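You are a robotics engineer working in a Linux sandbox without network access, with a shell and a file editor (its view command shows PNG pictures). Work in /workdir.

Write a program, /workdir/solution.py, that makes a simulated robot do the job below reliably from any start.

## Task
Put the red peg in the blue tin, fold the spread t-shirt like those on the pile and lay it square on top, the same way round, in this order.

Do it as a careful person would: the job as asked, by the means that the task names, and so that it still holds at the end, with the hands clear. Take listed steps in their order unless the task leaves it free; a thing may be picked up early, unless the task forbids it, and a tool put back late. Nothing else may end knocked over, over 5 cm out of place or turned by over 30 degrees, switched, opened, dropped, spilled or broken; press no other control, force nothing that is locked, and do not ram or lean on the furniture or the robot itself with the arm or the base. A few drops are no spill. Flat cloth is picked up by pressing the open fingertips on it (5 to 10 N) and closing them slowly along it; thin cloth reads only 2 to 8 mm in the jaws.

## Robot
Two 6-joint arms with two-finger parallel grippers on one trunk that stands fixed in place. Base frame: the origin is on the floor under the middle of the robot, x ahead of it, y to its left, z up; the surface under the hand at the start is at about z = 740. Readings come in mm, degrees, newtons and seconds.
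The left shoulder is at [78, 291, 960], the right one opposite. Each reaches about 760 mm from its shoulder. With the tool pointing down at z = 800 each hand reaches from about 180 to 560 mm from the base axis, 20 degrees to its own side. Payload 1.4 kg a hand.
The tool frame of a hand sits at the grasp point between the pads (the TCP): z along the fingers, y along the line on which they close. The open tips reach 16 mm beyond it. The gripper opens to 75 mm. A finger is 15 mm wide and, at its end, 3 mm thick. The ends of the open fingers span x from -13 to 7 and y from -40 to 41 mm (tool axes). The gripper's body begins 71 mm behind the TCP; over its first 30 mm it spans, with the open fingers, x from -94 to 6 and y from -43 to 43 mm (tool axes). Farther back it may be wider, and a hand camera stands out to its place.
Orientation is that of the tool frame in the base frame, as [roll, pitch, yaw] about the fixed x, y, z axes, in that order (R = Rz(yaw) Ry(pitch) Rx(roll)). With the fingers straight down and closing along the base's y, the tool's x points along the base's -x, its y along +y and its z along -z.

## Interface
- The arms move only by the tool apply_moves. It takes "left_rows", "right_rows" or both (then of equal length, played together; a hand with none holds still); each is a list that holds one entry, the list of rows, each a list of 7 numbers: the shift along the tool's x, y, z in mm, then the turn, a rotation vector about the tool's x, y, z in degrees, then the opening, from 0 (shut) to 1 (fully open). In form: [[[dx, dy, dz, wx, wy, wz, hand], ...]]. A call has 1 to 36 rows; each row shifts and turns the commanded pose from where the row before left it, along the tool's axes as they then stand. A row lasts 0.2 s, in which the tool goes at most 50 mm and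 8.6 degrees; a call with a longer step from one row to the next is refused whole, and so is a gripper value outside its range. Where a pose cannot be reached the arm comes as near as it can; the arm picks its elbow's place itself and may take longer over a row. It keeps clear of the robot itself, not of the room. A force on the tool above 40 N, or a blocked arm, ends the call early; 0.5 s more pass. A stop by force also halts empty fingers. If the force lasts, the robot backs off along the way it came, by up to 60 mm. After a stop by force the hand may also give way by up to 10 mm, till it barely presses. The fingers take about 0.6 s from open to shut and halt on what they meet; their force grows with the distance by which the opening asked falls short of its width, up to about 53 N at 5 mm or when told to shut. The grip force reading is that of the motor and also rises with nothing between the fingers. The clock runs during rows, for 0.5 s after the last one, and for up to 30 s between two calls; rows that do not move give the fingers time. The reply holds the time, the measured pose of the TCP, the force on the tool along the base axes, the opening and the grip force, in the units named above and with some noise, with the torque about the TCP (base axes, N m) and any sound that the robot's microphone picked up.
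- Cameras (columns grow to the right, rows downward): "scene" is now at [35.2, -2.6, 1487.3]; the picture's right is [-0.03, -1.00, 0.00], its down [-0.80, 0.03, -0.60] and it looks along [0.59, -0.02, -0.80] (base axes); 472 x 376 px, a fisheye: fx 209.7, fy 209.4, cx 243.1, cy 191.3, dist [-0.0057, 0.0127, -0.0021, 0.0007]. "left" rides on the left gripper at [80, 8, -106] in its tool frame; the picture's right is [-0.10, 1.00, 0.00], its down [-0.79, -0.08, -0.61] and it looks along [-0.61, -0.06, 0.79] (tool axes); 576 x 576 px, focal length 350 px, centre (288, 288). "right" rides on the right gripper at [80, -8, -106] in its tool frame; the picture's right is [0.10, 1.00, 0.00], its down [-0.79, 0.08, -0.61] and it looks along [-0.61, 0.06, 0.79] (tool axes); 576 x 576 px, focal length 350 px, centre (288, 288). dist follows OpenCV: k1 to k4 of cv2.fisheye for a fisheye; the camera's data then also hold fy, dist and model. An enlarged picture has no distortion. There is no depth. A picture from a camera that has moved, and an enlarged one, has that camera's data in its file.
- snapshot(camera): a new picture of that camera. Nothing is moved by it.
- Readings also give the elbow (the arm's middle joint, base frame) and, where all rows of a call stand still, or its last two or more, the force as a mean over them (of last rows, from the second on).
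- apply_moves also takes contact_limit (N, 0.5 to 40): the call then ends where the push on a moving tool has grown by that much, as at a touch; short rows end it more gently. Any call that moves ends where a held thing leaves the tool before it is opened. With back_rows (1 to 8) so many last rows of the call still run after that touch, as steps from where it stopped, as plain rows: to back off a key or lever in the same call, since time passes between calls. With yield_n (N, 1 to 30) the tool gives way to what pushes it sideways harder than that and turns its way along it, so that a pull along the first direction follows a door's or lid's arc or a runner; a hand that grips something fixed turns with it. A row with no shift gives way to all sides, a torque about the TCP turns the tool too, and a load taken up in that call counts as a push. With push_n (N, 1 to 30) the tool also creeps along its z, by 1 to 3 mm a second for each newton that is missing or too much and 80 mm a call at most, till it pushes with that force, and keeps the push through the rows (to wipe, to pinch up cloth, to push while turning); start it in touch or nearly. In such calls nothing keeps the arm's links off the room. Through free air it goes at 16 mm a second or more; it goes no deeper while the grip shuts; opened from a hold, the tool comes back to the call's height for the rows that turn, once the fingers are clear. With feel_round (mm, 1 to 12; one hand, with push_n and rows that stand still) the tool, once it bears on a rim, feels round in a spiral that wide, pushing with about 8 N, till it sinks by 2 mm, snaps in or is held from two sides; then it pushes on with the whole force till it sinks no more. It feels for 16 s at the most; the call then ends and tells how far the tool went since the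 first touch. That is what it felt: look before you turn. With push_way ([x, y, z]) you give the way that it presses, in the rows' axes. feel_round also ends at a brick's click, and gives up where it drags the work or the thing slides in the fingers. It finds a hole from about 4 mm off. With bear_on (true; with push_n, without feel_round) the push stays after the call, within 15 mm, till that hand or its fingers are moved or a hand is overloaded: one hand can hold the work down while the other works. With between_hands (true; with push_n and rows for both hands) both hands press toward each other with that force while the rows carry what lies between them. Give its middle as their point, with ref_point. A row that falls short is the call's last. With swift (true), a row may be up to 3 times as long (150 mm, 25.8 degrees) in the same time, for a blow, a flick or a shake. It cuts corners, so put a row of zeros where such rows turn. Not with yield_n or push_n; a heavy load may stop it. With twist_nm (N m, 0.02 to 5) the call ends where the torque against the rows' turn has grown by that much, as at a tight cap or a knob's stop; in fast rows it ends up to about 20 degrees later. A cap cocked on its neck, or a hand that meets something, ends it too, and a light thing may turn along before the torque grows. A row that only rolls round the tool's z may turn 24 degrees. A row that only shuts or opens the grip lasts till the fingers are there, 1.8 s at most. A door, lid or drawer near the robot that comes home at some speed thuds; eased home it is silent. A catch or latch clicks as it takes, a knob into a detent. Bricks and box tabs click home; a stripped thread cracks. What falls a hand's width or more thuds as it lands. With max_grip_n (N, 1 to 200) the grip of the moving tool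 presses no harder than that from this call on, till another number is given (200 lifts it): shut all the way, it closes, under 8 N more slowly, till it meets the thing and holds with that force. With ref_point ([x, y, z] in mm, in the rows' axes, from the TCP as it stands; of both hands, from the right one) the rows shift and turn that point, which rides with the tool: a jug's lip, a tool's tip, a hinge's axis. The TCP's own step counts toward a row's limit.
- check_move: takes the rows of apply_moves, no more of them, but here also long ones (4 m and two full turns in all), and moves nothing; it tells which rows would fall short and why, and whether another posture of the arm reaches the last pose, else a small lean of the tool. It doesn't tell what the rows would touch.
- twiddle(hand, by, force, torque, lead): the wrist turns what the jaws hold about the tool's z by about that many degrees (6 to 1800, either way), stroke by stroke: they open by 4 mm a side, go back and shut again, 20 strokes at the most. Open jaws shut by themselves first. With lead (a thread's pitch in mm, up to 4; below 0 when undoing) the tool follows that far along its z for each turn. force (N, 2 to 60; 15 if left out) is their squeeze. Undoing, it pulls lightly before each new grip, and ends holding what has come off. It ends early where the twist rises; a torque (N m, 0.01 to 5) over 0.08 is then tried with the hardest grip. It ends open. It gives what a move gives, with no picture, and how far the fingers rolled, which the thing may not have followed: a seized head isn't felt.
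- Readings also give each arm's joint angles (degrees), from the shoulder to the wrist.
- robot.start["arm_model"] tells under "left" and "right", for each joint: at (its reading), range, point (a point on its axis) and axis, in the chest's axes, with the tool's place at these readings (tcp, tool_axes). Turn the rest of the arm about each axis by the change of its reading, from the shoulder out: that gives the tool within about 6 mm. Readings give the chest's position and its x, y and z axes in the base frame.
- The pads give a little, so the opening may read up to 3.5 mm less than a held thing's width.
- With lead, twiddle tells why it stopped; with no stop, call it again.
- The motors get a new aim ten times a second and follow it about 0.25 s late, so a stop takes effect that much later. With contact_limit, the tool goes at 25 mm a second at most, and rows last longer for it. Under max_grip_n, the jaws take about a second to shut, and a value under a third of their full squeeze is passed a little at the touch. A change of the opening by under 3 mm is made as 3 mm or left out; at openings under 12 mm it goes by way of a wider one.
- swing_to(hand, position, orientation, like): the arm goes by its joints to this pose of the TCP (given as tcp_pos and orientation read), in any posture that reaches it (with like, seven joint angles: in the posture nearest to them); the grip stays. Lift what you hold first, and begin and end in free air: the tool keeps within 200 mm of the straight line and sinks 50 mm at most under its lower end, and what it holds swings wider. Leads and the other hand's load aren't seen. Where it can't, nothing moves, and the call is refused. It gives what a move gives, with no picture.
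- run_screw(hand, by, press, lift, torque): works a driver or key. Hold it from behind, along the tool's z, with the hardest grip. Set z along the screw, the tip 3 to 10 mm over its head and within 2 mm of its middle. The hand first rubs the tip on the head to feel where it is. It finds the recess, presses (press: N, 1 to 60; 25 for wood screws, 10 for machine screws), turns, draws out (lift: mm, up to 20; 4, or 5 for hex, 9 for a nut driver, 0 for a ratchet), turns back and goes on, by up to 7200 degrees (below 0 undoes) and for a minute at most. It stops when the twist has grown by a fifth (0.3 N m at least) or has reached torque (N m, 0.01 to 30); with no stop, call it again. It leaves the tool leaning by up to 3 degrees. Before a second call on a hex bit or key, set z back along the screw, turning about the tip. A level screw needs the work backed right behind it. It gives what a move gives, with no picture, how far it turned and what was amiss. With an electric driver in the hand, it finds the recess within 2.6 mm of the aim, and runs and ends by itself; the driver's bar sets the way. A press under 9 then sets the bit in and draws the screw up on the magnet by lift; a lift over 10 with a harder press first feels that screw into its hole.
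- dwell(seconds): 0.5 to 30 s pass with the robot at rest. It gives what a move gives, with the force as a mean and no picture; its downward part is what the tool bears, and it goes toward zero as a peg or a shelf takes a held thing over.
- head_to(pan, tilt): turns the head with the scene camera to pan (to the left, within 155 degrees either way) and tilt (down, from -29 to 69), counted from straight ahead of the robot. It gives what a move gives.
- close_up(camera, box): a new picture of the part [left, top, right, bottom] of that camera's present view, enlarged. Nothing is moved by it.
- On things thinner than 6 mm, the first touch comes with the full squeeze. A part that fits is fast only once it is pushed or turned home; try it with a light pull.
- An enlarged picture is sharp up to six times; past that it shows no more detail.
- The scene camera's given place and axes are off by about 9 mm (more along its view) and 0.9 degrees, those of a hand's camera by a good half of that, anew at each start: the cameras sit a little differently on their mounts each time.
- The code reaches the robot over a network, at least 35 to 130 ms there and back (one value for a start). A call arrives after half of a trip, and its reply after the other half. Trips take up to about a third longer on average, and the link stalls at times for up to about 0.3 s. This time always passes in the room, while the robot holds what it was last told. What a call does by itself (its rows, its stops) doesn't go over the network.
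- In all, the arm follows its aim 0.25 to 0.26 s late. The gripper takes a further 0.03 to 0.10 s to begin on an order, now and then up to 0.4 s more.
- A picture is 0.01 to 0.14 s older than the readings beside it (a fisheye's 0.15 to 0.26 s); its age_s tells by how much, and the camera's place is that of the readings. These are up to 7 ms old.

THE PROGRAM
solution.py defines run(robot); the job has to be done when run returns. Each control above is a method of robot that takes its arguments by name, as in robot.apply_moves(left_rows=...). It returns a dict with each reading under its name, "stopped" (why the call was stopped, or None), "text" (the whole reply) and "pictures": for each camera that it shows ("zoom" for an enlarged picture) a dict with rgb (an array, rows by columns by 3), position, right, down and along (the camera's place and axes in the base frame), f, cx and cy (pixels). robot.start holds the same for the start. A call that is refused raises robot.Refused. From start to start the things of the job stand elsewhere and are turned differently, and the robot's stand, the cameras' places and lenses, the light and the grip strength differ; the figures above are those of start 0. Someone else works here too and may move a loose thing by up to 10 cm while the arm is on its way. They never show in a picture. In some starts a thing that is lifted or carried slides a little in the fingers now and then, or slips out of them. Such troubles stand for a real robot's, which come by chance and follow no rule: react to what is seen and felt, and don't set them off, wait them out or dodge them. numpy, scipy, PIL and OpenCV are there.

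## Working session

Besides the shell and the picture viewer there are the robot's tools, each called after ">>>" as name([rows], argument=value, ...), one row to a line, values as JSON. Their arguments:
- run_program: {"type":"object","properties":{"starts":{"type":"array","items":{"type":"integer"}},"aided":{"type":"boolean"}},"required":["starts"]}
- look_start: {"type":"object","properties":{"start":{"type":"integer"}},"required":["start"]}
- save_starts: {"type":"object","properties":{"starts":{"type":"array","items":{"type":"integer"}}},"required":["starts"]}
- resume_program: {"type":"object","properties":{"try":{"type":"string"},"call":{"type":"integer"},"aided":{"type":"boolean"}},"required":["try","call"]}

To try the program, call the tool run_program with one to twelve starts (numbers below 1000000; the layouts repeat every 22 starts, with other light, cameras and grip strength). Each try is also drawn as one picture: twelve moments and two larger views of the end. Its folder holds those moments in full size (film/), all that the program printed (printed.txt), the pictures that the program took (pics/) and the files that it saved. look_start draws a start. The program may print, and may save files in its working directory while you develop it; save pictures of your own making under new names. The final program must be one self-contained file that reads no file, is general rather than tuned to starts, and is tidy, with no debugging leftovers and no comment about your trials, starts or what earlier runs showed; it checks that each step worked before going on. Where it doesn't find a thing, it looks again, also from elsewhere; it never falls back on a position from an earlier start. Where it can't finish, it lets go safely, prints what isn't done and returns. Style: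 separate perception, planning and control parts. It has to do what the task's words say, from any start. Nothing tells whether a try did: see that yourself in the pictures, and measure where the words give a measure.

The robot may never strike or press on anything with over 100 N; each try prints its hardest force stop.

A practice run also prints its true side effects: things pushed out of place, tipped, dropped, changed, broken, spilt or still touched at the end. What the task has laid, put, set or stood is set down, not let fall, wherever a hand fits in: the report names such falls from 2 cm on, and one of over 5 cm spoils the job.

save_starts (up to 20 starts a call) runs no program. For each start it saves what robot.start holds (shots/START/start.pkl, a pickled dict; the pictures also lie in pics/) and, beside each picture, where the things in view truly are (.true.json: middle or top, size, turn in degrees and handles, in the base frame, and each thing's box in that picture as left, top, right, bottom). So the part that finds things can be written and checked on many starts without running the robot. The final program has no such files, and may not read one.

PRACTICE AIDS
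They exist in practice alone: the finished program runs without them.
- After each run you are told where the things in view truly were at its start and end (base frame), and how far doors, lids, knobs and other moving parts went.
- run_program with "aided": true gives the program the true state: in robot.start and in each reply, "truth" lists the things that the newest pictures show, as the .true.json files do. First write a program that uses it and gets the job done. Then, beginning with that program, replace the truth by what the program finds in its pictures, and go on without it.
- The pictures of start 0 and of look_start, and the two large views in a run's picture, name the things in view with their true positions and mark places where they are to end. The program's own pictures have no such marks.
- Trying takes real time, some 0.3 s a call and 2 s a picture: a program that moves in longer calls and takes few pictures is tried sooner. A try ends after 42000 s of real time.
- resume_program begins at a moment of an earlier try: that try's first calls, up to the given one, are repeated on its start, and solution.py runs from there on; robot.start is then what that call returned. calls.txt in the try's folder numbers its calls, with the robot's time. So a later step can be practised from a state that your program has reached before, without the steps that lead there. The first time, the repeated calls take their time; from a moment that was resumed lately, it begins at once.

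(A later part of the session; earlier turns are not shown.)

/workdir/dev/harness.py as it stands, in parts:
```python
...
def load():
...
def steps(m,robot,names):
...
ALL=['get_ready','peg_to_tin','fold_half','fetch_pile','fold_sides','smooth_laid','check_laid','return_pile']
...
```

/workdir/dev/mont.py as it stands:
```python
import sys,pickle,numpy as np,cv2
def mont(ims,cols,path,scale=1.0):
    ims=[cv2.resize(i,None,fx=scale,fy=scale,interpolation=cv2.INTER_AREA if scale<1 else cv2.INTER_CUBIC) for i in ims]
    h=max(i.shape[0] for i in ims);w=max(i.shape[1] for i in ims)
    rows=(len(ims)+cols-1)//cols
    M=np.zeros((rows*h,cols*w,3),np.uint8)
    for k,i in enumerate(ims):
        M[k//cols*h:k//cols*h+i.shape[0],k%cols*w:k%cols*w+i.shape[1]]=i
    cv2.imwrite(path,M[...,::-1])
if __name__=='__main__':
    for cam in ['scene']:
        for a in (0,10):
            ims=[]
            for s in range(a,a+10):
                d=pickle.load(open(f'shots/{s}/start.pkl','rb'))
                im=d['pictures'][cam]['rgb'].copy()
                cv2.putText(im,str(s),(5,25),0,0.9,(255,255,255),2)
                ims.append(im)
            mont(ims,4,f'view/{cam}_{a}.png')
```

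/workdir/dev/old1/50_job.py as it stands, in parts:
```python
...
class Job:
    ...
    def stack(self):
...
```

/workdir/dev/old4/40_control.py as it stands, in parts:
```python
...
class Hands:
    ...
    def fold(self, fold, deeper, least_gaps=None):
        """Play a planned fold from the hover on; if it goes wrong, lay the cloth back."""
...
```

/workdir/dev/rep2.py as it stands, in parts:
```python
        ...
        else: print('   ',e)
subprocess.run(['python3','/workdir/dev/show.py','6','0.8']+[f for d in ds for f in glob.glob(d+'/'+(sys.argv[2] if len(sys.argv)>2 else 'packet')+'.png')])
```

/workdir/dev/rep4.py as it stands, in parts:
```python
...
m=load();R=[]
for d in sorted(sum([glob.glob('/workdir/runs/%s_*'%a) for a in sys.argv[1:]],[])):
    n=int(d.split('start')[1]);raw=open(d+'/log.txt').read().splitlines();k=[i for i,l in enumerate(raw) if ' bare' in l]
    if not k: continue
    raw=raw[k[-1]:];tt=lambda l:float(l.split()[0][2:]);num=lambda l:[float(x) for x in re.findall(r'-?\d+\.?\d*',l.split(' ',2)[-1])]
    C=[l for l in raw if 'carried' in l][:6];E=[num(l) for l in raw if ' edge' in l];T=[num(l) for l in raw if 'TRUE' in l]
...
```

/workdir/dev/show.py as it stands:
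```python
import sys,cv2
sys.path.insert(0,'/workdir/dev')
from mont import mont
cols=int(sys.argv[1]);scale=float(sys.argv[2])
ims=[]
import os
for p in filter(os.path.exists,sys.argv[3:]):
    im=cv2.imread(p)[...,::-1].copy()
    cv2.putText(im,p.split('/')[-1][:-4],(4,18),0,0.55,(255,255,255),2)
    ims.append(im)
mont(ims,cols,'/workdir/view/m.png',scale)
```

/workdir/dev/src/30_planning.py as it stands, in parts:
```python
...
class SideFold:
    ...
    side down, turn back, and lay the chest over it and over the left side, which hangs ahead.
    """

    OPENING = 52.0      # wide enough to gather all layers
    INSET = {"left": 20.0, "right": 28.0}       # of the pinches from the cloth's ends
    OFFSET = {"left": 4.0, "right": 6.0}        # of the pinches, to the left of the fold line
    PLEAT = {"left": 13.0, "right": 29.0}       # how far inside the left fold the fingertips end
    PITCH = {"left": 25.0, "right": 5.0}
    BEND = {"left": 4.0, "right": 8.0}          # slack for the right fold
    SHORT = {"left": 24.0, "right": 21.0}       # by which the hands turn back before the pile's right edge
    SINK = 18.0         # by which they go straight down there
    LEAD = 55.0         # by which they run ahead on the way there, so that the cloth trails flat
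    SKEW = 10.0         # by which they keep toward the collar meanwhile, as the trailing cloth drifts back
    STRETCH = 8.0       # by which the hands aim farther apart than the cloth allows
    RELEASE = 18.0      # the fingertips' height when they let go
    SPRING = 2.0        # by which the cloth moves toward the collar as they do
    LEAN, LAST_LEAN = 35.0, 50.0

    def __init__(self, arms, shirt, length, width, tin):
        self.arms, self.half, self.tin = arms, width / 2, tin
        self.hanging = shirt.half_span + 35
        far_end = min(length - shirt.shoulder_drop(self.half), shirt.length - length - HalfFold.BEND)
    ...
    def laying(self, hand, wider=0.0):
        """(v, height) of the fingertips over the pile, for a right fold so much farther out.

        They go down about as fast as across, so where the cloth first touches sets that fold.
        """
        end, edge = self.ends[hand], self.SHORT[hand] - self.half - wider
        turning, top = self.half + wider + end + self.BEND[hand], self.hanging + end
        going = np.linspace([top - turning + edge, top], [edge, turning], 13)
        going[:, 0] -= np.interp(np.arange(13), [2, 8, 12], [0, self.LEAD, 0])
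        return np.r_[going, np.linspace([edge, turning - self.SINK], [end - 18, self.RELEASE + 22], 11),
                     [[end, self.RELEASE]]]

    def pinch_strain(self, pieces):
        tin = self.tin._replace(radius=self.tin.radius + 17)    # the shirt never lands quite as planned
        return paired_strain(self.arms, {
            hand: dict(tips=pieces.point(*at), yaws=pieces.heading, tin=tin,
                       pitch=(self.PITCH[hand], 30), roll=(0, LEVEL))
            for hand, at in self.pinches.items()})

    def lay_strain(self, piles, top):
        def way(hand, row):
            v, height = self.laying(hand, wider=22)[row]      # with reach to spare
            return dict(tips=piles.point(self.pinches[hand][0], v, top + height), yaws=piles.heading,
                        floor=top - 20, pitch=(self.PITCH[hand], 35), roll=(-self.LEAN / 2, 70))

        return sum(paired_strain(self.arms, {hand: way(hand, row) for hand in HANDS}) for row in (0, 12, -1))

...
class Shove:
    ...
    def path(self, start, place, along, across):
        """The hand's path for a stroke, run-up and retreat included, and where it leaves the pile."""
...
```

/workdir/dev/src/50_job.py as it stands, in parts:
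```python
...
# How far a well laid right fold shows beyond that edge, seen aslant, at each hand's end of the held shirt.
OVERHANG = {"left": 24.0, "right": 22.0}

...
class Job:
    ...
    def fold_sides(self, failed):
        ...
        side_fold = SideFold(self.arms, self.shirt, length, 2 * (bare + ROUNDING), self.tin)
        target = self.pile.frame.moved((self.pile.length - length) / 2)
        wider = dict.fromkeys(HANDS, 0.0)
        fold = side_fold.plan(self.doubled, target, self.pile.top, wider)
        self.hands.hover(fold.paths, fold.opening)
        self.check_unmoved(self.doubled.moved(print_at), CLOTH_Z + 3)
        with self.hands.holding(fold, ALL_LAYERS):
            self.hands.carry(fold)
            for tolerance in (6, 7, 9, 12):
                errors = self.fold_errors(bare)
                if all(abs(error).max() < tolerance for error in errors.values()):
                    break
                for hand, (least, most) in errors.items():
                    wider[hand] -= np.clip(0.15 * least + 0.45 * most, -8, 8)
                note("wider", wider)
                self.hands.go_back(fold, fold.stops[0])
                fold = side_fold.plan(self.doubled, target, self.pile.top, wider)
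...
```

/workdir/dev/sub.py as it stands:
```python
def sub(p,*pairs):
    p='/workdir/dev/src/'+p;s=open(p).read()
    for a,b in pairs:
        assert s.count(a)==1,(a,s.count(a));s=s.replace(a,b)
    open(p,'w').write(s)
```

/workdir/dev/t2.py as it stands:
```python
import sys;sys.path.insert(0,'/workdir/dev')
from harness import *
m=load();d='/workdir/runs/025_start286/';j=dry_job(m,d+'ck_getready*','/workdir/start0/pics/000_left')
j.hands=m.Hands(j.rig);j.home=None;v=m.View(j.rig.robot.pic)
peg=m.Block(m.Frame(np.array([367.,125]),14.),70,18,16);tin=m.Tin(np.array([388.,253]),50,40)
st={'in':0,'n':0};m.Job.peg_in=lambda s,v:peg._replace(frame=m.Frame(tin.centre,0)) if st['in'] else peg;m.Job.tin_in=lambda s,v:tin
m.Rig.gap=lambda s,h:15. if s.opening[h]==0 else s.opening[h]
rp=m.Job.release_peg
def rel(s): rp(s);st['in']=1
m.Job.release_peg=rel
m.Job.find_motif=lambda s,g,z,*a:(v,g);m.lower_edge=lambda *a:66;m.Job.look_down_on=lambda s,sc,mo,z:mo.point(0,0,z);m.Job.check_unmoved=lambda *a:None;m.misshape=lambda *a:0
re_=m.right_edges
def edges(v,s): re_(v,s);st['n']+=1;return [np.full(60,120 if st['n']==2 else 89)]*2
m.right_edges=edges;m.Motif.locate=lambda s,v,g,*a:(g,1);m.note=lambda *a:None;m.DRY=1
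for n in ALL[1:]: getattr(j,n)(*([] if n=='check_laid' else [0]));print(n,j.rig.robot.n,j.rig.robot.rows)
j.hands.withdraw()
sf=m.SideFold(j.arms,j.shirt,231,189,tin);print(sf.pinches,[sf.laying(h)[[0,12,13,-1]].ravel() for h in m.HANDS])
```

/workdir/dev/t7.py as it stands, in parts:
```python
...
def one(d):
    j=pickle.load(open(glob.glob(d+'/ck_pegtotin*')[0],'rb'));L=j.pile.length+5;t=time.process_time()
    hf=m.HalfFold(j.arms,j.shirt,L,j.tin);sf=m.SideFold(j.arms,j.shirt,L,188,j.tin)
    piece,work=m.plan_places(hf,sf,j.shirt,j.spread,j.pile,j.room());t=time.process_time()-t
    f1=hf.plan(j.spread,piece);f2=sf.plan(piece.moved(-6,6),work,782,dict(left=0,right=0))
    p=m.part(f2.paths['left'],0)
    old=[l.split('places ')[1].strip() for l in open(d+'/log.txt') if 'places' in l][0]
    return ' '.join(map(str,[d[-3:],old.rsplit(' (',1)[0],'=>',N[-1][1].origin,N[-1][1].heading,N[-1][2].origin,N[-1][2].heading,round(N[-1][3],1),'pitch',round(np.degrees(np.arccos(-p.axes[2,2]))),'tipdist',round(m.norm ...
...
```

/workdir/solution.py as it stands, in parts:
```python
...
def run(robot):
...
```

>>> run_program(starts=[426,429,434,408,364,345,350,385,431,379,378,411], aided=true)

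```text
start 426: the program ran to its end; ended at 419 s after 247 calls; force stops 0; side effects: shirt pile was pushed out of place; picture: runs/035_start426/film.png
truly, at the start (base frame, mm): red peg middle [457.0, 43.0, 748.0], turned -9.0 degrees; blue tin inside top [542.0, 226.0, 744.0], turned -21.0 degrees; yellow t-shirt middle [551.0, -189.0, 742.0], its own corners (two of the hem, then the upper outer ends) [[303.0, -48.0, 742.0], [338.0, -379.0, 742.0], [692.0, -428.0, 743.0], [639.0, 74.0, 743.0]], the middle of its top edge [753.0, -168.0, 742.0], 100% lying open; blue tin middle [542.0, 226.0, 763.0], turned -111.0 degrees
truly, at the end (base frame, mm): red peg middle [542.0, 227.0, 752.0], turned -10.0 degrees; blue tin inside top [542.0, 226.0, 744.0], turned -21.0 degrees; yellow t-shirt middle [461.0, -258.0, 792.0], its own corners (two of the hem, then the upper outer ends) [[565.0, -185.0, 782.0], [519.0, -243.0, 783.0], [484.0, -201.0, 783.0], [502.0, -270.0, 791.0]], the middle of its top edge [579.0, -275.0, 783.0], 29% lying open; blue tin middle [542.0, 226.0, 763.0], turned -111.0 degrees; medium clay pot middle [410.0, 710.0, 1141.0], turned 0.0 degrees; folded yellow t-shirt middle [466.0, -265.0, 771.0], turned -98.0 degrees

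start 429: the program ran to its end; ended at 392 s after 243 calls; force stops 0; side effects: shirt pile was pushed out of place; picture: runs/035_start429/film.png
truly, at the start (base frame, mm): red peg middle [443.0, -4.0, 748.0], turned 4.0 degrees; blue tin inside top [513.0, 126.0, 744.0], turned -59.0 degrees; yellow t-shirt middle [551.0, -239.0, 742.0], its own corners (two of the hem, then the upper outer ends) [[303.0, -98.0, 742.0], [338.0, -429.0, 742.0], [692.0, -478.0, 743.0], [639.0, 24.0, 743.0]], the middle of its top edge [753.0, -218.0, 742.0], 100% lying open; blue tin middle [513.0, 126.0, 763.0], turned -149.0 degrees; folded yellow t-shirt middle [469.0, -583.0, 771.0], turned -112.0 degrees; folded yellow t-shirt middle [474.0, -590.0, 750.0], turned -115.0 degrees
truly, at the end (base frame, mm): red peg middle [510.0, 127.0, 752.0], turned -20.0 degrees; blue tin inside top [513.0, 126.0, 744.0], turned -59.0 degrees; yellow t-shirt middle [444.0, -337.0, 792.0], its own corners (two of the hem, then the upper outer ends) [[543.0, -311.0, 783.0], [502.0, -330.0, 785.0], [474.0, -286.0, 783.0], [462.0, -365.0, 793.0]], the middle of its top edge [564.0, -350.0, 783.0], 30% lying open; blue tin middle [513.0, 126.0, 763.0], turned -149.0 degrees; medium clay pot middle [410.0, 660.0, 1141.0], turned 0.0 degrees; folded yellow t-shirt middle [458.0, -334.0, 771.0], turned -96.0 degrees; folded yellow t-shirt middle [467.0, -344.0, 750.0], turned -98.0 degrees

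start 434: the program ran to its end; ended at 406 s after 250 calls; force stops 0; side effects: shirt pile was pushed out of place; picture: runs/035_start434/film.png
truly, at the start (base frame, mm): red peg middle [341.0, 29.0, 748.0], turned -34.0 degrees; blue tin inside top [567.0, 178.0, 744.0], turned 15.0 degrees; yellow t-shirt middle [501.0, -189.0, 742.0], its own corners (two of the hem, then the upper outer ends) [[253.0, -48.0, 742.0], [288.0, -379.0, 742.0], [642.0, -428.0, 743.0], [589.0, 74.0, 743.0]], the middle of its top edge [703.0, -168.0, 742.0], 100% lying open; blue tin middle [567.0, 178.0, 763.0], turned -75.0 degrees
truly, at the end (base frame, mm): red peg middle [561.0, 182.0, 752.0], turned -17.0 degrees; blue tin inside top [567.0, 178.0, 744.0], turned 15.0 degrees; yellow t-shirt middle [450.0, -307.0, 791.0], its own corners (two of the hem, then the upper outer ends) [[549.0, -258.0, 783.0], [520.0, -331.0, 785.0], [464.0, -286.0, 783.0], [486.0, -329.0, 791.0]], the middle of its top edge [565.0, -292.0, 783.0], 31% lying open; blue tin middle [567.0, 178.0, 763.0], turned -75.0 degrees; medium clay pot middle [360.0, 710.0, 1141.0], turned 0.0 degrees; folded yellow t-shirt middle [458.0, -299.0, 771.0], turned -87.0 degrees; folded yellow t-shirt middle [467.0, -304.0, 750.0], turned -84.0 degrees

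start 408: the program ran to its end; ended at 382 s after 245 calls; force stops 0; side effects: shirt pile was pushed out of place; picture: runs/035_start408/film.png
truly, at the start (base frame, mm): red peg middle [360.0, 55.0, 748.0], turned -1.0 degrees; blue tin inside top [499.0, 167.0, 744.0], turned 11.0 degrees; yellow t-shirt middle [501.0, -189.0, 742.0], its own corners (two of the hem, then the upper outer ends) [[253.0, -48.0, 742.0], [288.0, -379.0, 742.0], [642.0, -428.0, 743.0], [589.0, 74.0, 743.0]], the middle of its top edge [703.0, -168.0, 742.0], 100% lying open; blue tin middle [499.0, 167.0, 763.0], turned -79.0 degrees
truly, at the end (base frame, mm): red peg middle [495.0, 168.0, 752.0], turned -17.0 degrees; blue tin inside top [499.0, 167.0, 744.0], turned 11.0 degrees; yellow t-shirt middle [446.0, -315.0, 792.0], its own corners (two of the hem, then the upper outer ends) [[541.0, -277.0, 783.0], [490.0, -303.0, 787.0], [457.0, -270.0, 783.0], [479.0, -340.0, 800.0]], the middle of its top edge [566.0, -308.0, 783.0], 30% lying open; blue tin middle [499.0, 167.0, 763.0], turned -79.0 degrees; medium clay pot middle [360.0, 710.0, 1141.0], turned 0.0 degrees; folded yellow t-shirt middle [458.0, -306.0, 771.0], turned -86.0 degrees; folded yellow t-shirt middle [470.0, -307.0, 750.0], turned -88.0 degrees

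start 364: the program ran to its end; ended at 402 s after 252 calls; force stops 0; side effects: shirt pile was pushed out of place; picture: runs/035_start364/film.png
truly, at the start (base frame, mm): red peg middle [360.0, 55.0, 748.0], turned -1.0 degrees; blue tin inside top [499.0, 167.0, 744.0], turned 11.0 degrees; yellow t-shirt middle [501.0, -189.0, 742.0], its own corners (two of the hem, then the upper outer ends) [[253.0, -48.0, 742.0], [288.0, -379.0, 742.0], [642.0, -428.0, 743.0], [589.0, 74.0, 743.0]], the middle of its top edge [703.0, -168.0, 742.0], 100% lying open; blue tin middle [499.0, 167.0, 763.0], turned -79.0 degrees; folded yellow t-shirt middle [494.0, -565.0, 771.0], turned -113.0 degrees
truly, at the end (base frame, mm): red peg middle [504.0, 163.0, 752.0], turned -16.0 degrees; blue tin inside top [499.0, 167.0, 744.0], turned 11.0 degrees; yellow t-shirt middle [444.0, -312.0, 791.0], its own corners (two of the hem, then the upper outer ends) [[549.0, -251.0, 783.0], [498.0, -316.0, 783.0], [440.0, -281.0, 783.0], [480.0, -329.0, 792.0]], the middle of its top edge [562.0, -301.0, 783.0], 32% lying open; blue tin middle [499.0, 167.0, 763.0], turned -79.0 degrees; medium clay pot middle [360.0, 710.0, 1141.0], turned 0.0 degrees; folded yellow t-shirt middle [455.0, -304.0, 771.0], turned -87.0 degrees; folded yellow t-shirt middle [467.0, -305.0, 750.0], turned -89.0 degrees

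start 345: the program ran to its end; ended at 418 s after 258 calls; force stops 0; side effects: shirt pile was pushed out of place; picture: runs/035_start345/film.png
truly, at the start (base frame, mm): red peg middle [462.0, 66.0, 748.0], turned -31.0 degrees; blue tin inside top [515.0, 171.0, 744.0], turned -1.0 degrees; yellow t-shirt middle [551.0, -189.0, 742.0], its own corners (two of the hem, then the upper outer ends) [[303.0, -48.0, 742.0], [338.0, -379.0, 742.0], [692.0, -428.0, 743.0], [639.0, 74.0, 743.0]], the middle of its top edge [753.0, -168.0, 742.0], 100% lying open; blue tin middle [515.0, 171.0, 763.0], turned -91.0 degrees
truly, at the end (base frame, mm): red peg middle [514.0, 170.0, 752.0], turned -16.0 degrees; blue tin inside top [515.0, 171.0, 744.0], turned -1.0 degrees; yellow t-shirt middle [430.0, -307.0, 793.0], its own corners (two of the hem, then the upper outer ends) [[511.0, -261.0, 783.0], [506.0, -306.0, 783.0], [432.0, -271.0, 783.0], [447.0, -325.0, 801.0]], the middle of its top edge [541.0, -314.0, 788.0], 29% lying open; blue tin middle [515.0, 171.0, 763.0], turned -91.0 degrees; folded yellow t-shirt middle [443.0, -306.0, 771.0], turned -93.0 degrees; folded yellow t-shirt middle [453.0, -312.0, 750.0], turned -95.0 degrees; medium clay pot middle [410.0, 710.0, 1141.0], turned 0.0 degrees

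start 350: the program ran to its end; ended at 382 s after 242 calls; force stops 0; side effects: shirt pile was pushed out of place; picture: runs/035_start350/film.png
truly, at the start (base frame, mm): red peg middle [543.0, 296.0, 748.0], turned -9.0 degrees; blue tin inside top [354.0, 242.0, 744.0], turned -19.0 degrees; yellow t-shirt middle [501.0, -39.0, 742.0], its own corners (two of the hem, then the upper outer ends) [[253.0, 102.0, 742.0], [288.0, -229.0, 742.0], [642.0, -278.0, 743.0], [589.0, 224.0, 743.0]], the middle of its top edge [703.0, -18.0, 742.0], 100% lying open; blue tin middle [354.0, 242.0, 763.0], turned -109.0 degrees; folded yellow t-shirt middle [440.0, -404.0, 771.0], turned -76.0 degrees
truly, at the end (base frame, mm): red peg middle [357.0, 242.0, 752.0], turned -12.0 degrees; blue tin inside top [354.0, 242.0, 744.0], turned -19.0 degrees; yellow t-shirt middle [409.0, -256.0, 792.0], its own corners (two of the hem, then the upper outer ends) [[509.0, -267.0, 783.0], [477.0, -260.0, 783.0], [425.0, -208.0, 783.0], [420.0, -302.0, 792.0]], the middle of its top edge [520.0, -288.0, 786.0], 29% lying open; blue tin middle [354.0, 242.0, 763.0], turned -109.0 degrees; folded yellow t-shirt middle [425.0, -252.0, 771.0], turned -105.0 degrees; folded yellow t-shirt middle [432.0, -261.0, 750.0], turned -107.0 degrees

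start 385: the program ran to its end; ended at 428 s after 258 calls; force stops 0; side effects: shirt pile was pushed out of place; picture: runs/035_start385/film.png
truly, at the start (base frame, mm): red peg middle [443.0, -4.0, 748.0], turned 4.0 degrees; blue tin inside top [513.0, 126.0, 744.0], turned -59.0 degrees; yellow t-shirt middle [551.0, -239.0, 742.0], its own corners (two of the hem, then the upper outer ends) [[303.0, -98.0, 742.0], [338.0, -429.0, 742.0], [692.0, -478.0, 743.0], [639.0, 24.0, 743.0]], the middle of its top edge [753.0, -218.0, 742.0], 100% lying open; blue tin middle [513.0, 126.0, 763.0], turned -149.0 degrees
truly, at the end (base frame, mm): red peg middle [512.0, 123.0, 752.0], turned -19.0 degrees; blue tin inside top [513.0, 126.0, 744.0], turned -59.0 degrees; yellow t-shirt middle [446.0, -330.0, 793.0], its own corners (two of the hem, then the upper outer ends) [[542.0, -318.0, 783.0], [494.0, -315.0, 787.0], [466.0, -272.0, 783.0], [470.0, -368.0, 791.0]], the middle of its top edge [570.0, -345.0, 783.0], 29% lying open; blue tin middle [513.0, 126.0, 763.0], turned -149.0 degrees; medium clay pot middle [410.0, 660.0, 1141.0], turned 0.0 degrees; folded yellow t-shirt middle [462.0, -331.0, 771.0], turned -94.0 degrees; folded yellow t-shirt middle [472.0, -339.0, 750.0], turned -96.0 degrees

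start 431: the program ran to its end; ended at 417 s after 249 calls; force stops 0; side effects: shirt pile was pushed out of place; picture: runs/035_start431/film.png
truly, at the start (base frame, mm): red peg middle [329.0, 74.0, 748.0], turned 1.0 degrees; blue tin inside top [595.0, 268.0, 744.0], turned -19.0 degrees; yellow t-shirt middle [501.0, -139.0, 742.0], its own corners (two of the hem, then the upper outer ends) [[253.0, 2.0, 742.0], [288.0, -329.0, 742.0], [642.0, -378.0, 743.0], [589.0, 124.0, 743.0]], the middle of its top edge [703.0, -118.0, 742.0], 100% lying open; blue tin middle [595.0, 268.0, 763.0], turned -109.0 degrees; folded yellow t-shirt middle [438.0, -518.0, 771.0], turned -104.0 degrees
truly, at the end (base frame, mm): red peg middle [591.0, 268.0, 752.0], turned -5.0 degrees; blue tin inside top [595.0, 268.0, 744.0], turned -19.0 degrees; yellow t-shirt middle [421.0, -257.0, 793.0], its own corners (two of the hem, then the upper outer ends) [[522.0, -262.0, 783.0], [480.0, -251.0, 785.0], [451.0, -206.0, 783.0], [440.0, -299.0, 795.0]], the middle of its top edge [538.0, -296.0, 783.0], 30% lying open; blue tin middle [595.0, 268.0, 763.0], turned -109.0 degrees; folded yellow t-shirt middle [440.0, -258.0, 771.0], turned -107.0 degrees; folded yellow t-shirt middle [448.0, -264.0, 750.0], turned -110.0 degrees

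start 379: the program ran to its end; ended at 426 s after 251 calls; force stops 0; side effects: shirt pile was pushed out of place; picture: runs/035_start379/film.png
truly, at the start (base frame, mm): red peg middle [451.0, 90.0, 748.0], turned -19.0 degrees; blue tin inside top [450.0, 221.0, 744.0], turned 25.0 degrees; yellow t-shirt middle [501.0, -189.0, 742.0], its own corners (two of the hem, then the upper outer ends) [[253.0, -48.0, 742.0], [288.0, -379.0, 742.0], [642.0, -428.0, 743.0], [589.0, 74.0, 743.0]], the middle of its top edge [703.0, -168.0, 742.0], 100% lying open; blue tin middle [450.0, 221.0, 763.0], turned -65.0 degrees
truly, at the end (base frame, mm): red peg middle [449.0, 224.0, 752.0], turned -12.0 degrees; blue tin inside top [450.0, 221.0, 744.0], turned 25.0 degrees; yellow t-shirt middle [457.0, -264.0, 793.0], its own corners (two of the hem, then the upper outer ends) [[540.0, -249.0, 783.0], [502.0, -242.0, 786.0], [488.0, -241.0, 782.0], [484.0, -291.0, 798.0]], the middle of its top edge [576.0, -279.0, 783.0], 30% lying open; blue tin middle [450.0, 221.0, 763.0], turned -65.0 degrees; medium clay pot middle [360.0, 710.0, 1141.0], turned 0.0 degrees

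start 378: the program ran to its end; ended at 412 s after 250 calls; force stops 0; side effects: shirt pile was pushed out of place; picture: runs/035_start378/film.png
truly, at the start (base frame, mm): red peg middle [450.0, 71.0, 748.0], turned -23.0 degrees; blue tin inside top [514.0, 177.0, 744.0], turned -10.0 degrees; yellow t-shirt middle [551.0, -189.0, 742.0], its own corners (two of the hem, then the upper outer ends) [[303.0, -48.0, 742.0], [338.0, -379.0, 742.0], [692.0, -428.0, 743.0], [639.0, 74.0, 743.0]], the middle of its top edge [753.0, -168.0, 742.0], 100% lying open; blue tin middle [514.0, 177.0, 763.0], turned -100.0 degrees
truly, at the end (base frame, mm): red peg middle [513.0, 178.0, 752.0], turned -15.0 degrees; blue tin inside top [514.0, 177.0, 744.0], turned -10.0 degrees; yellow t-shirt middle [442.0, -291.0, 793.0], its own corners (two of the hem, then the upper outer ends) [[540.0, -278.0, 783.0], [497.0, -286.0, 783.0], [462.0, -254.0, 783.0], [456.0, -324.0, 797.0]], the middle of its top edge [558.0, -299.0, 785.0], 30% lying open; blue tin middle [514.0, 177.0, 763.0], turned -100.0 degrees; folded yellow t-shirt middle [456.0, -286.0, 771.0], turned -97.0 degrees; medium clay pot middle [410.0, 710.0, 1141.0], turned 0.0 degrees; folded yellow t-shirt middle [465.0, -297.0, 750.0], turned -99.0 degrees

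start 411: the program ran to its end; ended at 403 s after 251 calls; force stops 0; side effects: shirt pile was pushed out of place; picture: runs/035_start411/film.png
truly, at the start (base frame, mm): red peg middle [462.0, 66.0, 748.0], turned -31.0 degrees; blue tin inside top [515.0, 171.0, 744.0], turned -1.0 degrees; yellow t-shirt middle [551.0, -189.0, 742.0], its own corners (two of the hem, then the upper outer ends) [[303.0, -48.0, 742.0], [338.0, -379.0, 742.0], [692.0, -428.0, 743.0], [639.0, 74.0, 743.0]], the middle of its top edge [753.0, -168.0, 742.0], 100% lying open; blue tin middle [515.0, 171.0, 763.0], turned -91.0 degrees
truly, at the end (base frame, mm): red peg middle [518.0, 172.0, 752.0], turned -18.0 degrees; blue tin inside top [515.0, 171.0, 744.0], turned -1.0 degrees; yellow t-shirt middle [449.0, -305.0, 793.0], its own corners (two of the hem, then the upper outer ends) [[547.0, -287.0, 783.0], [514.0, -312.0, 785.0], [475.0, -267.0, 783.0], [469.0, -339.0, 793.0]], the middle of its top edge [568.0, -315.0, 783.0], 30% lying open; blue tin middle [515.0, 171.0, 763.0], turned -91.0 degrees; folded yellow t-shirt middle [458.0, -306.0, 771.0], turned -94.0 degrees; medium clay pot middle [410.0, 710.0, 1141.0], turned 0.0 degrees; folded yellow t-shirt middle [468.0, -314.0, 750.0], turned -97.0 degrees
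```

```bash
cd /workdir; cat > dev/rep5.py <<'E'
import sys,glob,re,numpy as np,collections,subprocess
G=collections.defaultdict(list);files=[]
for d in sorted(glob.glob('/workdir/runs/%s_*'%sys.argv[1])):
    L=[l.split(' ',2)[-1].strip() for l in open(d+'/log.txt')];num=lambda l:[float(x) for x in re.findall(r'-?\d+\.?\d*',l)]
    out=[];order=[]
    for i,l in enumerate(L):
        if l.startswith('was') and L[i-3].startswith('carried'):
            c,e,t=num(L[i-3]),num(L[i-2]),num(L[i-1]);e=e+[np.nan]*(6-len(e))
            r=[c[0]-c[4],e[2]-e[0],e[5]-e[3],e[1],e[4],*t[2:6],t[0],t[18]];k=l[4:]+('1' if not out else '');G[k].append(r);order.append(k)
            out.append('%s[t%d s%d NR%d,%d]'%(''.join(w[0] for w in k.split()),r[0],r[1],r[5],r[6]))
    print(d[-3:],*out,*[l[:60] for l in L if l.startswith(('TROUBLE','SLIP'))])
    H=sorted(glob.glob(d+'/held*.png'))[:len(order)];files+=[H[order.index(k)] for k in sorted(order)]
print('tension spreadN spreadF eN eF NRu NRv FRu FRv neck top');np.set_printoptions(precision=0,suppress=True,linewidth=200)
for k in sorted(G): print('%-10s'%k,np.nanmean(G[k],0),np.nanstd(G[k],0))
subprocess.run(['python3','/workdir/dev/show.py',str(2*len(G)),'0.5']+files)
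E
python3 dev/rep5.py 035
```

```text
345 b[t7 s20 NR-82,-105] d[t7 s11 NR-109,-61] e[t5 s7 NR-102,-109] de[t6 s7 NR-94,-79] b[t7 s9 NR-86,-111]
350 b[t8 s16 NR-88,-101] e[t2 s14 NR-93,-109] de[t5 s2 NR-116,-41] d[t6 s6 NR-98,-85] b[t6 s14 NR-92,-106]
364 b[t18 s6 NR-92,-116] e[t7 s13 NR-95,-111] de[t8 s3 NR-127,-54] d[t19 s2 NR-130,-70] b[t18 s3 NR-106,-115]
378 b[t13 s13 NR-97,-105] e[t5 s15 NR-103,-112] de[t5 s1 NR-106,-80] d[t11 s2 NR-111,-78] b[t10 s23 NR-94,-116]
379 b[t6 s9 NR-108,-78] d[t5 s3 NR-129,-39] e[t4 s4 NR-119,-77] de[t4 s3 NR-122,-48] b[t10 s7 NR-120,-82]
385 b[t11 s6 NR-117,-84] d[t10 s2 NR-123,-56] e[t4 s3 NR-122,-78] de[t4 s2 NR-123,-64] b[t10 s2 NR-124,-78]
408 b[t10 s10 NR-86,-105] e[t6 s7 NR-119,-69] de[t6 s8 NR-125,-56] d[t9 s2 NR-132,-77] b[t9 s19 NR-107,-111]
411 b[t13 s10 NR-118,-67] d[t13 s7 NR-123,-68] e[t6 s9 NR-122,-74] de[t6 s2 NR-130,-49] b[t12 s8 NR-119,-70]
426 b[t11 s3 NR-88,-93] e[t5 s2 NR-90,-97] de[t5 s5 NR-101,-77] d[t12 s5 NR-102,-80] b[t12 s3 NR-103,-94]
429 b[t15 s6 NR-119,-77] d[t13 s2 NR-119,-80] e[t7 s21 NR-100,-108] de[t6 s6 NR-117,-84] b[t15 s15 NR-108,-101]
431 b[t6 s6 NR-115,-81] d[t7 s2 NR-117,-69] e[t4 s2 NR-119,-97] de[t2 s2 NR-122,-63] b[t4 s3 NR-118,-86]
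434 b[t14 s23 NR-78,-104] e[t7 s6 NR-87,-99] de[t6 s8 NR-120,-63] d[t15 s3 NR-127,-74] b[t13 s5 NR-101,-114]
tension spreadN spreadF eN eF NRu NRv FRu FRv neck top
base       [  11.    9.    4.   28.   19. -106.  -99.   99.  -93.  106.  825.] [ 4.  7.  3.  8.  5. 12. 15.  8.  8.  4.  4.]
base1      [  11.   11.    4.   25.   27.  -99.  -93.   96. -100.  100.  831.] [ 4.  6.  2.  7.  6. 15. 15. 11. 14.  6.  4.]
drag       [  11.    4.    3.    7.   10. -118.  -70.   99.  -85.   99.  828.] [ 4.  3.  2.  6.  7. 11. 12.  9.  9.  6.  5.]
drag ease  [   6.    4.    4.    5.    9. -117.  -63.  102.  -82.   99.  830.] [ 1.  2.  3.  6.  7. 11. 14. 13. 14.  6.  6.]
ease       [   6.    9.    3.   26.   22. -106.  -95.   98.  -95.   99.  827.] [ 2.  6.  2.  7.  7. 13. 15. 10. 11.  5.  5.]
```

View /workdir/view/m.png

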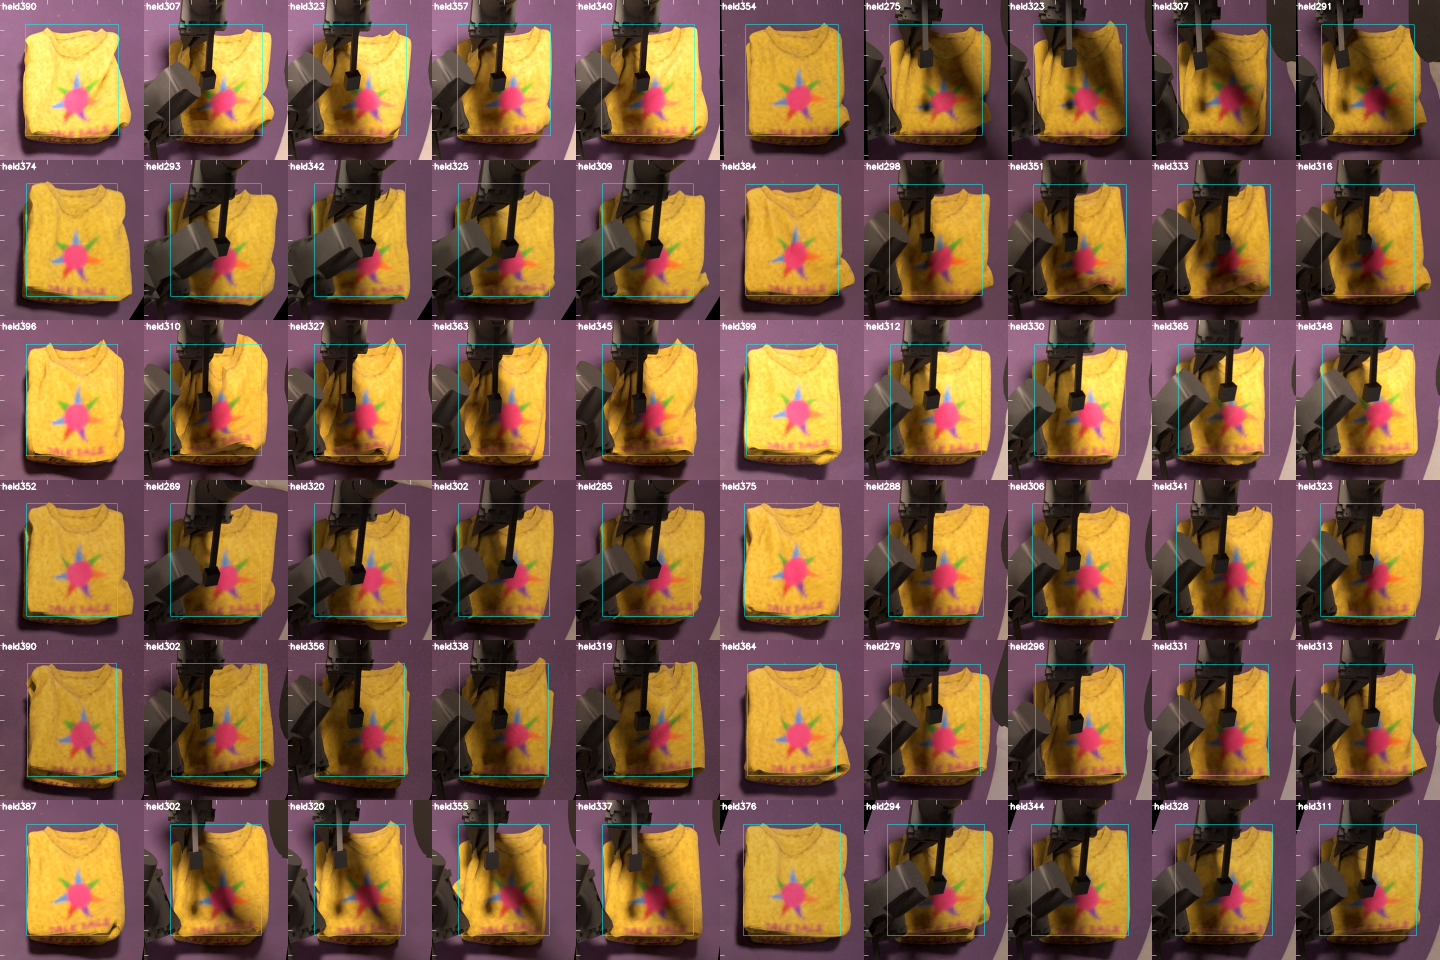

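```bash
cd /workdir; python3 - <<'E'
import sys,re;sys.path.insert(0,'/workdir/dev')
from sub import sub
s=open('/workdir/dev/src/30_planning.py').read()
a=s[s.index('    BEND = {"left": 4.0'):s.index('    STRETCH = 8.0 ')]
b=s[s.index('        They go down about as fast'):s.index('    def pinch_strain')]
sub('30_planning.py',(a,'''    BEYOND = {"left": -2.0, "right": 7.0}       # how far past the pile's right edge the hands turn back
    TRAILING = 49.0     # their height there, less the width of the chest that they still have to lay
    SKEW = 10.0         # by which they keep toward the collar till then, as the trailing cloth drifts back
'''),(b,'''        They come down till the whole right side touches, and draw it along, so that it trails
        flat. Where they leave it sets the right fold.
        """
        end, out = self.ends[hand], -self.half - self.BEYOND[hand] - 1.3 * wider
        height = self.half + end + self.TRAILING + 0.4 * wider
        bends = {0: (out + 217, self.hanging + end), 7: (out + 71, height + 6), 11: (out, height),
                 13: (out + 16, height - 56), 23: (end - 18, self.RELEASE + 22), 24: (end, self.RELEASE)}
        return np.stack([np.interp(np.arange(25), list(bends), values) for values in zip(*bends.values())], 1)

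'''),('''            v, height = self.laying(hand, wider=22)[row]      # with reach to spare
''','''            v, height = self.laying(hand, wider=8)[row]       # with reach to spare
'''),('for row in (0, 12, -1))','for row in (0, 11, -1))'))
sub('50_job.py',('OVERHANG = {"left": 24.0, "right": 22.0}','OVERHANG = {"left": 21.0, "right": 21.0}'),('for tolerance in (6, 7, 9, 12):','for tolerance in (7, 8, 10, 12):'))
E
cat > solution.py <<'E'
import sys; sys.path.insert(0,'/workdir/dev')
from harness import *
def run(robot):
    steps(load(),robot,ALL)
E
python3 dev/t2.py | tail -2;  python3 dev/t7.py 429 434 433 426 408 407 412 378 364 345 420 419 2>&1 | grep '=>' | cut -d'>' -f2 | cut -c1-210
```

```text
return_pile 133 958
{'left': (20.0, 98.5), 'right': (168.62519270370996, 100.5)} [array([124.5, 375.1, -84.5, 197. , -76.5, 169. ,  81.5,  18. ]), array([115.5, 357.9, -93.5, 179.8, -85.5, 151.8,  64.3,  18. ])]
 [441.5 -75. ] -90.0 [ 421.5 -300. ] -5.0 9.5 pitch 35 tipdist 59 gaps [7, 8] margins [6, 10, 5, 7] 6 
 [460.7 -25. ] -90.0 [ 425.7 -275. ] 5.0 5.7 pitch 35 tipdist 50 gaps [-5, 7] margins [9, 11, 7, 5] 7 
 [ 442.7 -100. ] -90.0 [ 402.7 -325. ] -5.0 10.2 pitch 35 tipdist 122 gaps [22, 8] margins [8, 10, 7, 5] 7 
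 [469.9   0. ] -90.0 [ 464.9 -250. ] -15.0 6.9 pitch 35 tipdist 85 gaps [8, 6] margins [8, 10, 7, 7] 7 
 [447.3 -50. ] -90.0 [ 457.3 -275. ] 5.0 6.0 pitch 35 tipdist 83 gaps [7, 9] margins [11, 9, 8, 8] 5 
 [442.3 -75. ] -90.0 [ 422.3 -300. ] -5.0 9.6 pitch 35 tipdist 59 gaps [7, 7] margins [6, 11, 4, 8] 6 
 [434. -50.] -90.0 [ 424. -300.] -5.0 5.7 pitch 30 tipdist 74 gaps [10, 18] margins [9, 11, 7, 7] 6 
 [469. -25.] -90.0 [ 444. -275.] -15.0 6.5 pitch 40 tipdist 72 gaps [7, 3] margins [11, 10, 4, 5] 7 
 [447.4 -50. ] -90.0 [ 457.4 -300. ] -5.0 6.2 pitch 35 tipdist 82 gaps [12, 9] margins [8, 9, 5, 6] 5 
 [442. -50.] -90.0 [ 442. -300.] -5.0 8.7 pitch 35 tipdist 72 gaps [9, 5] margins [9, 11, 6, 8] 7 
 [451.6   0. ] -90.0 [ 461.6 -250. ] -15.0 5.0 pitch 30 tipdist 84 gaps [12, 20] margins [10, 11, 6, 8] 7 
 [459.6 -50. ] -90.0 [ 424.6 -300. ] -5.0 5.3 pitch 35 tipdist 73 gaps [12, 8] margins [9, 12, 6, 7] 6 
```

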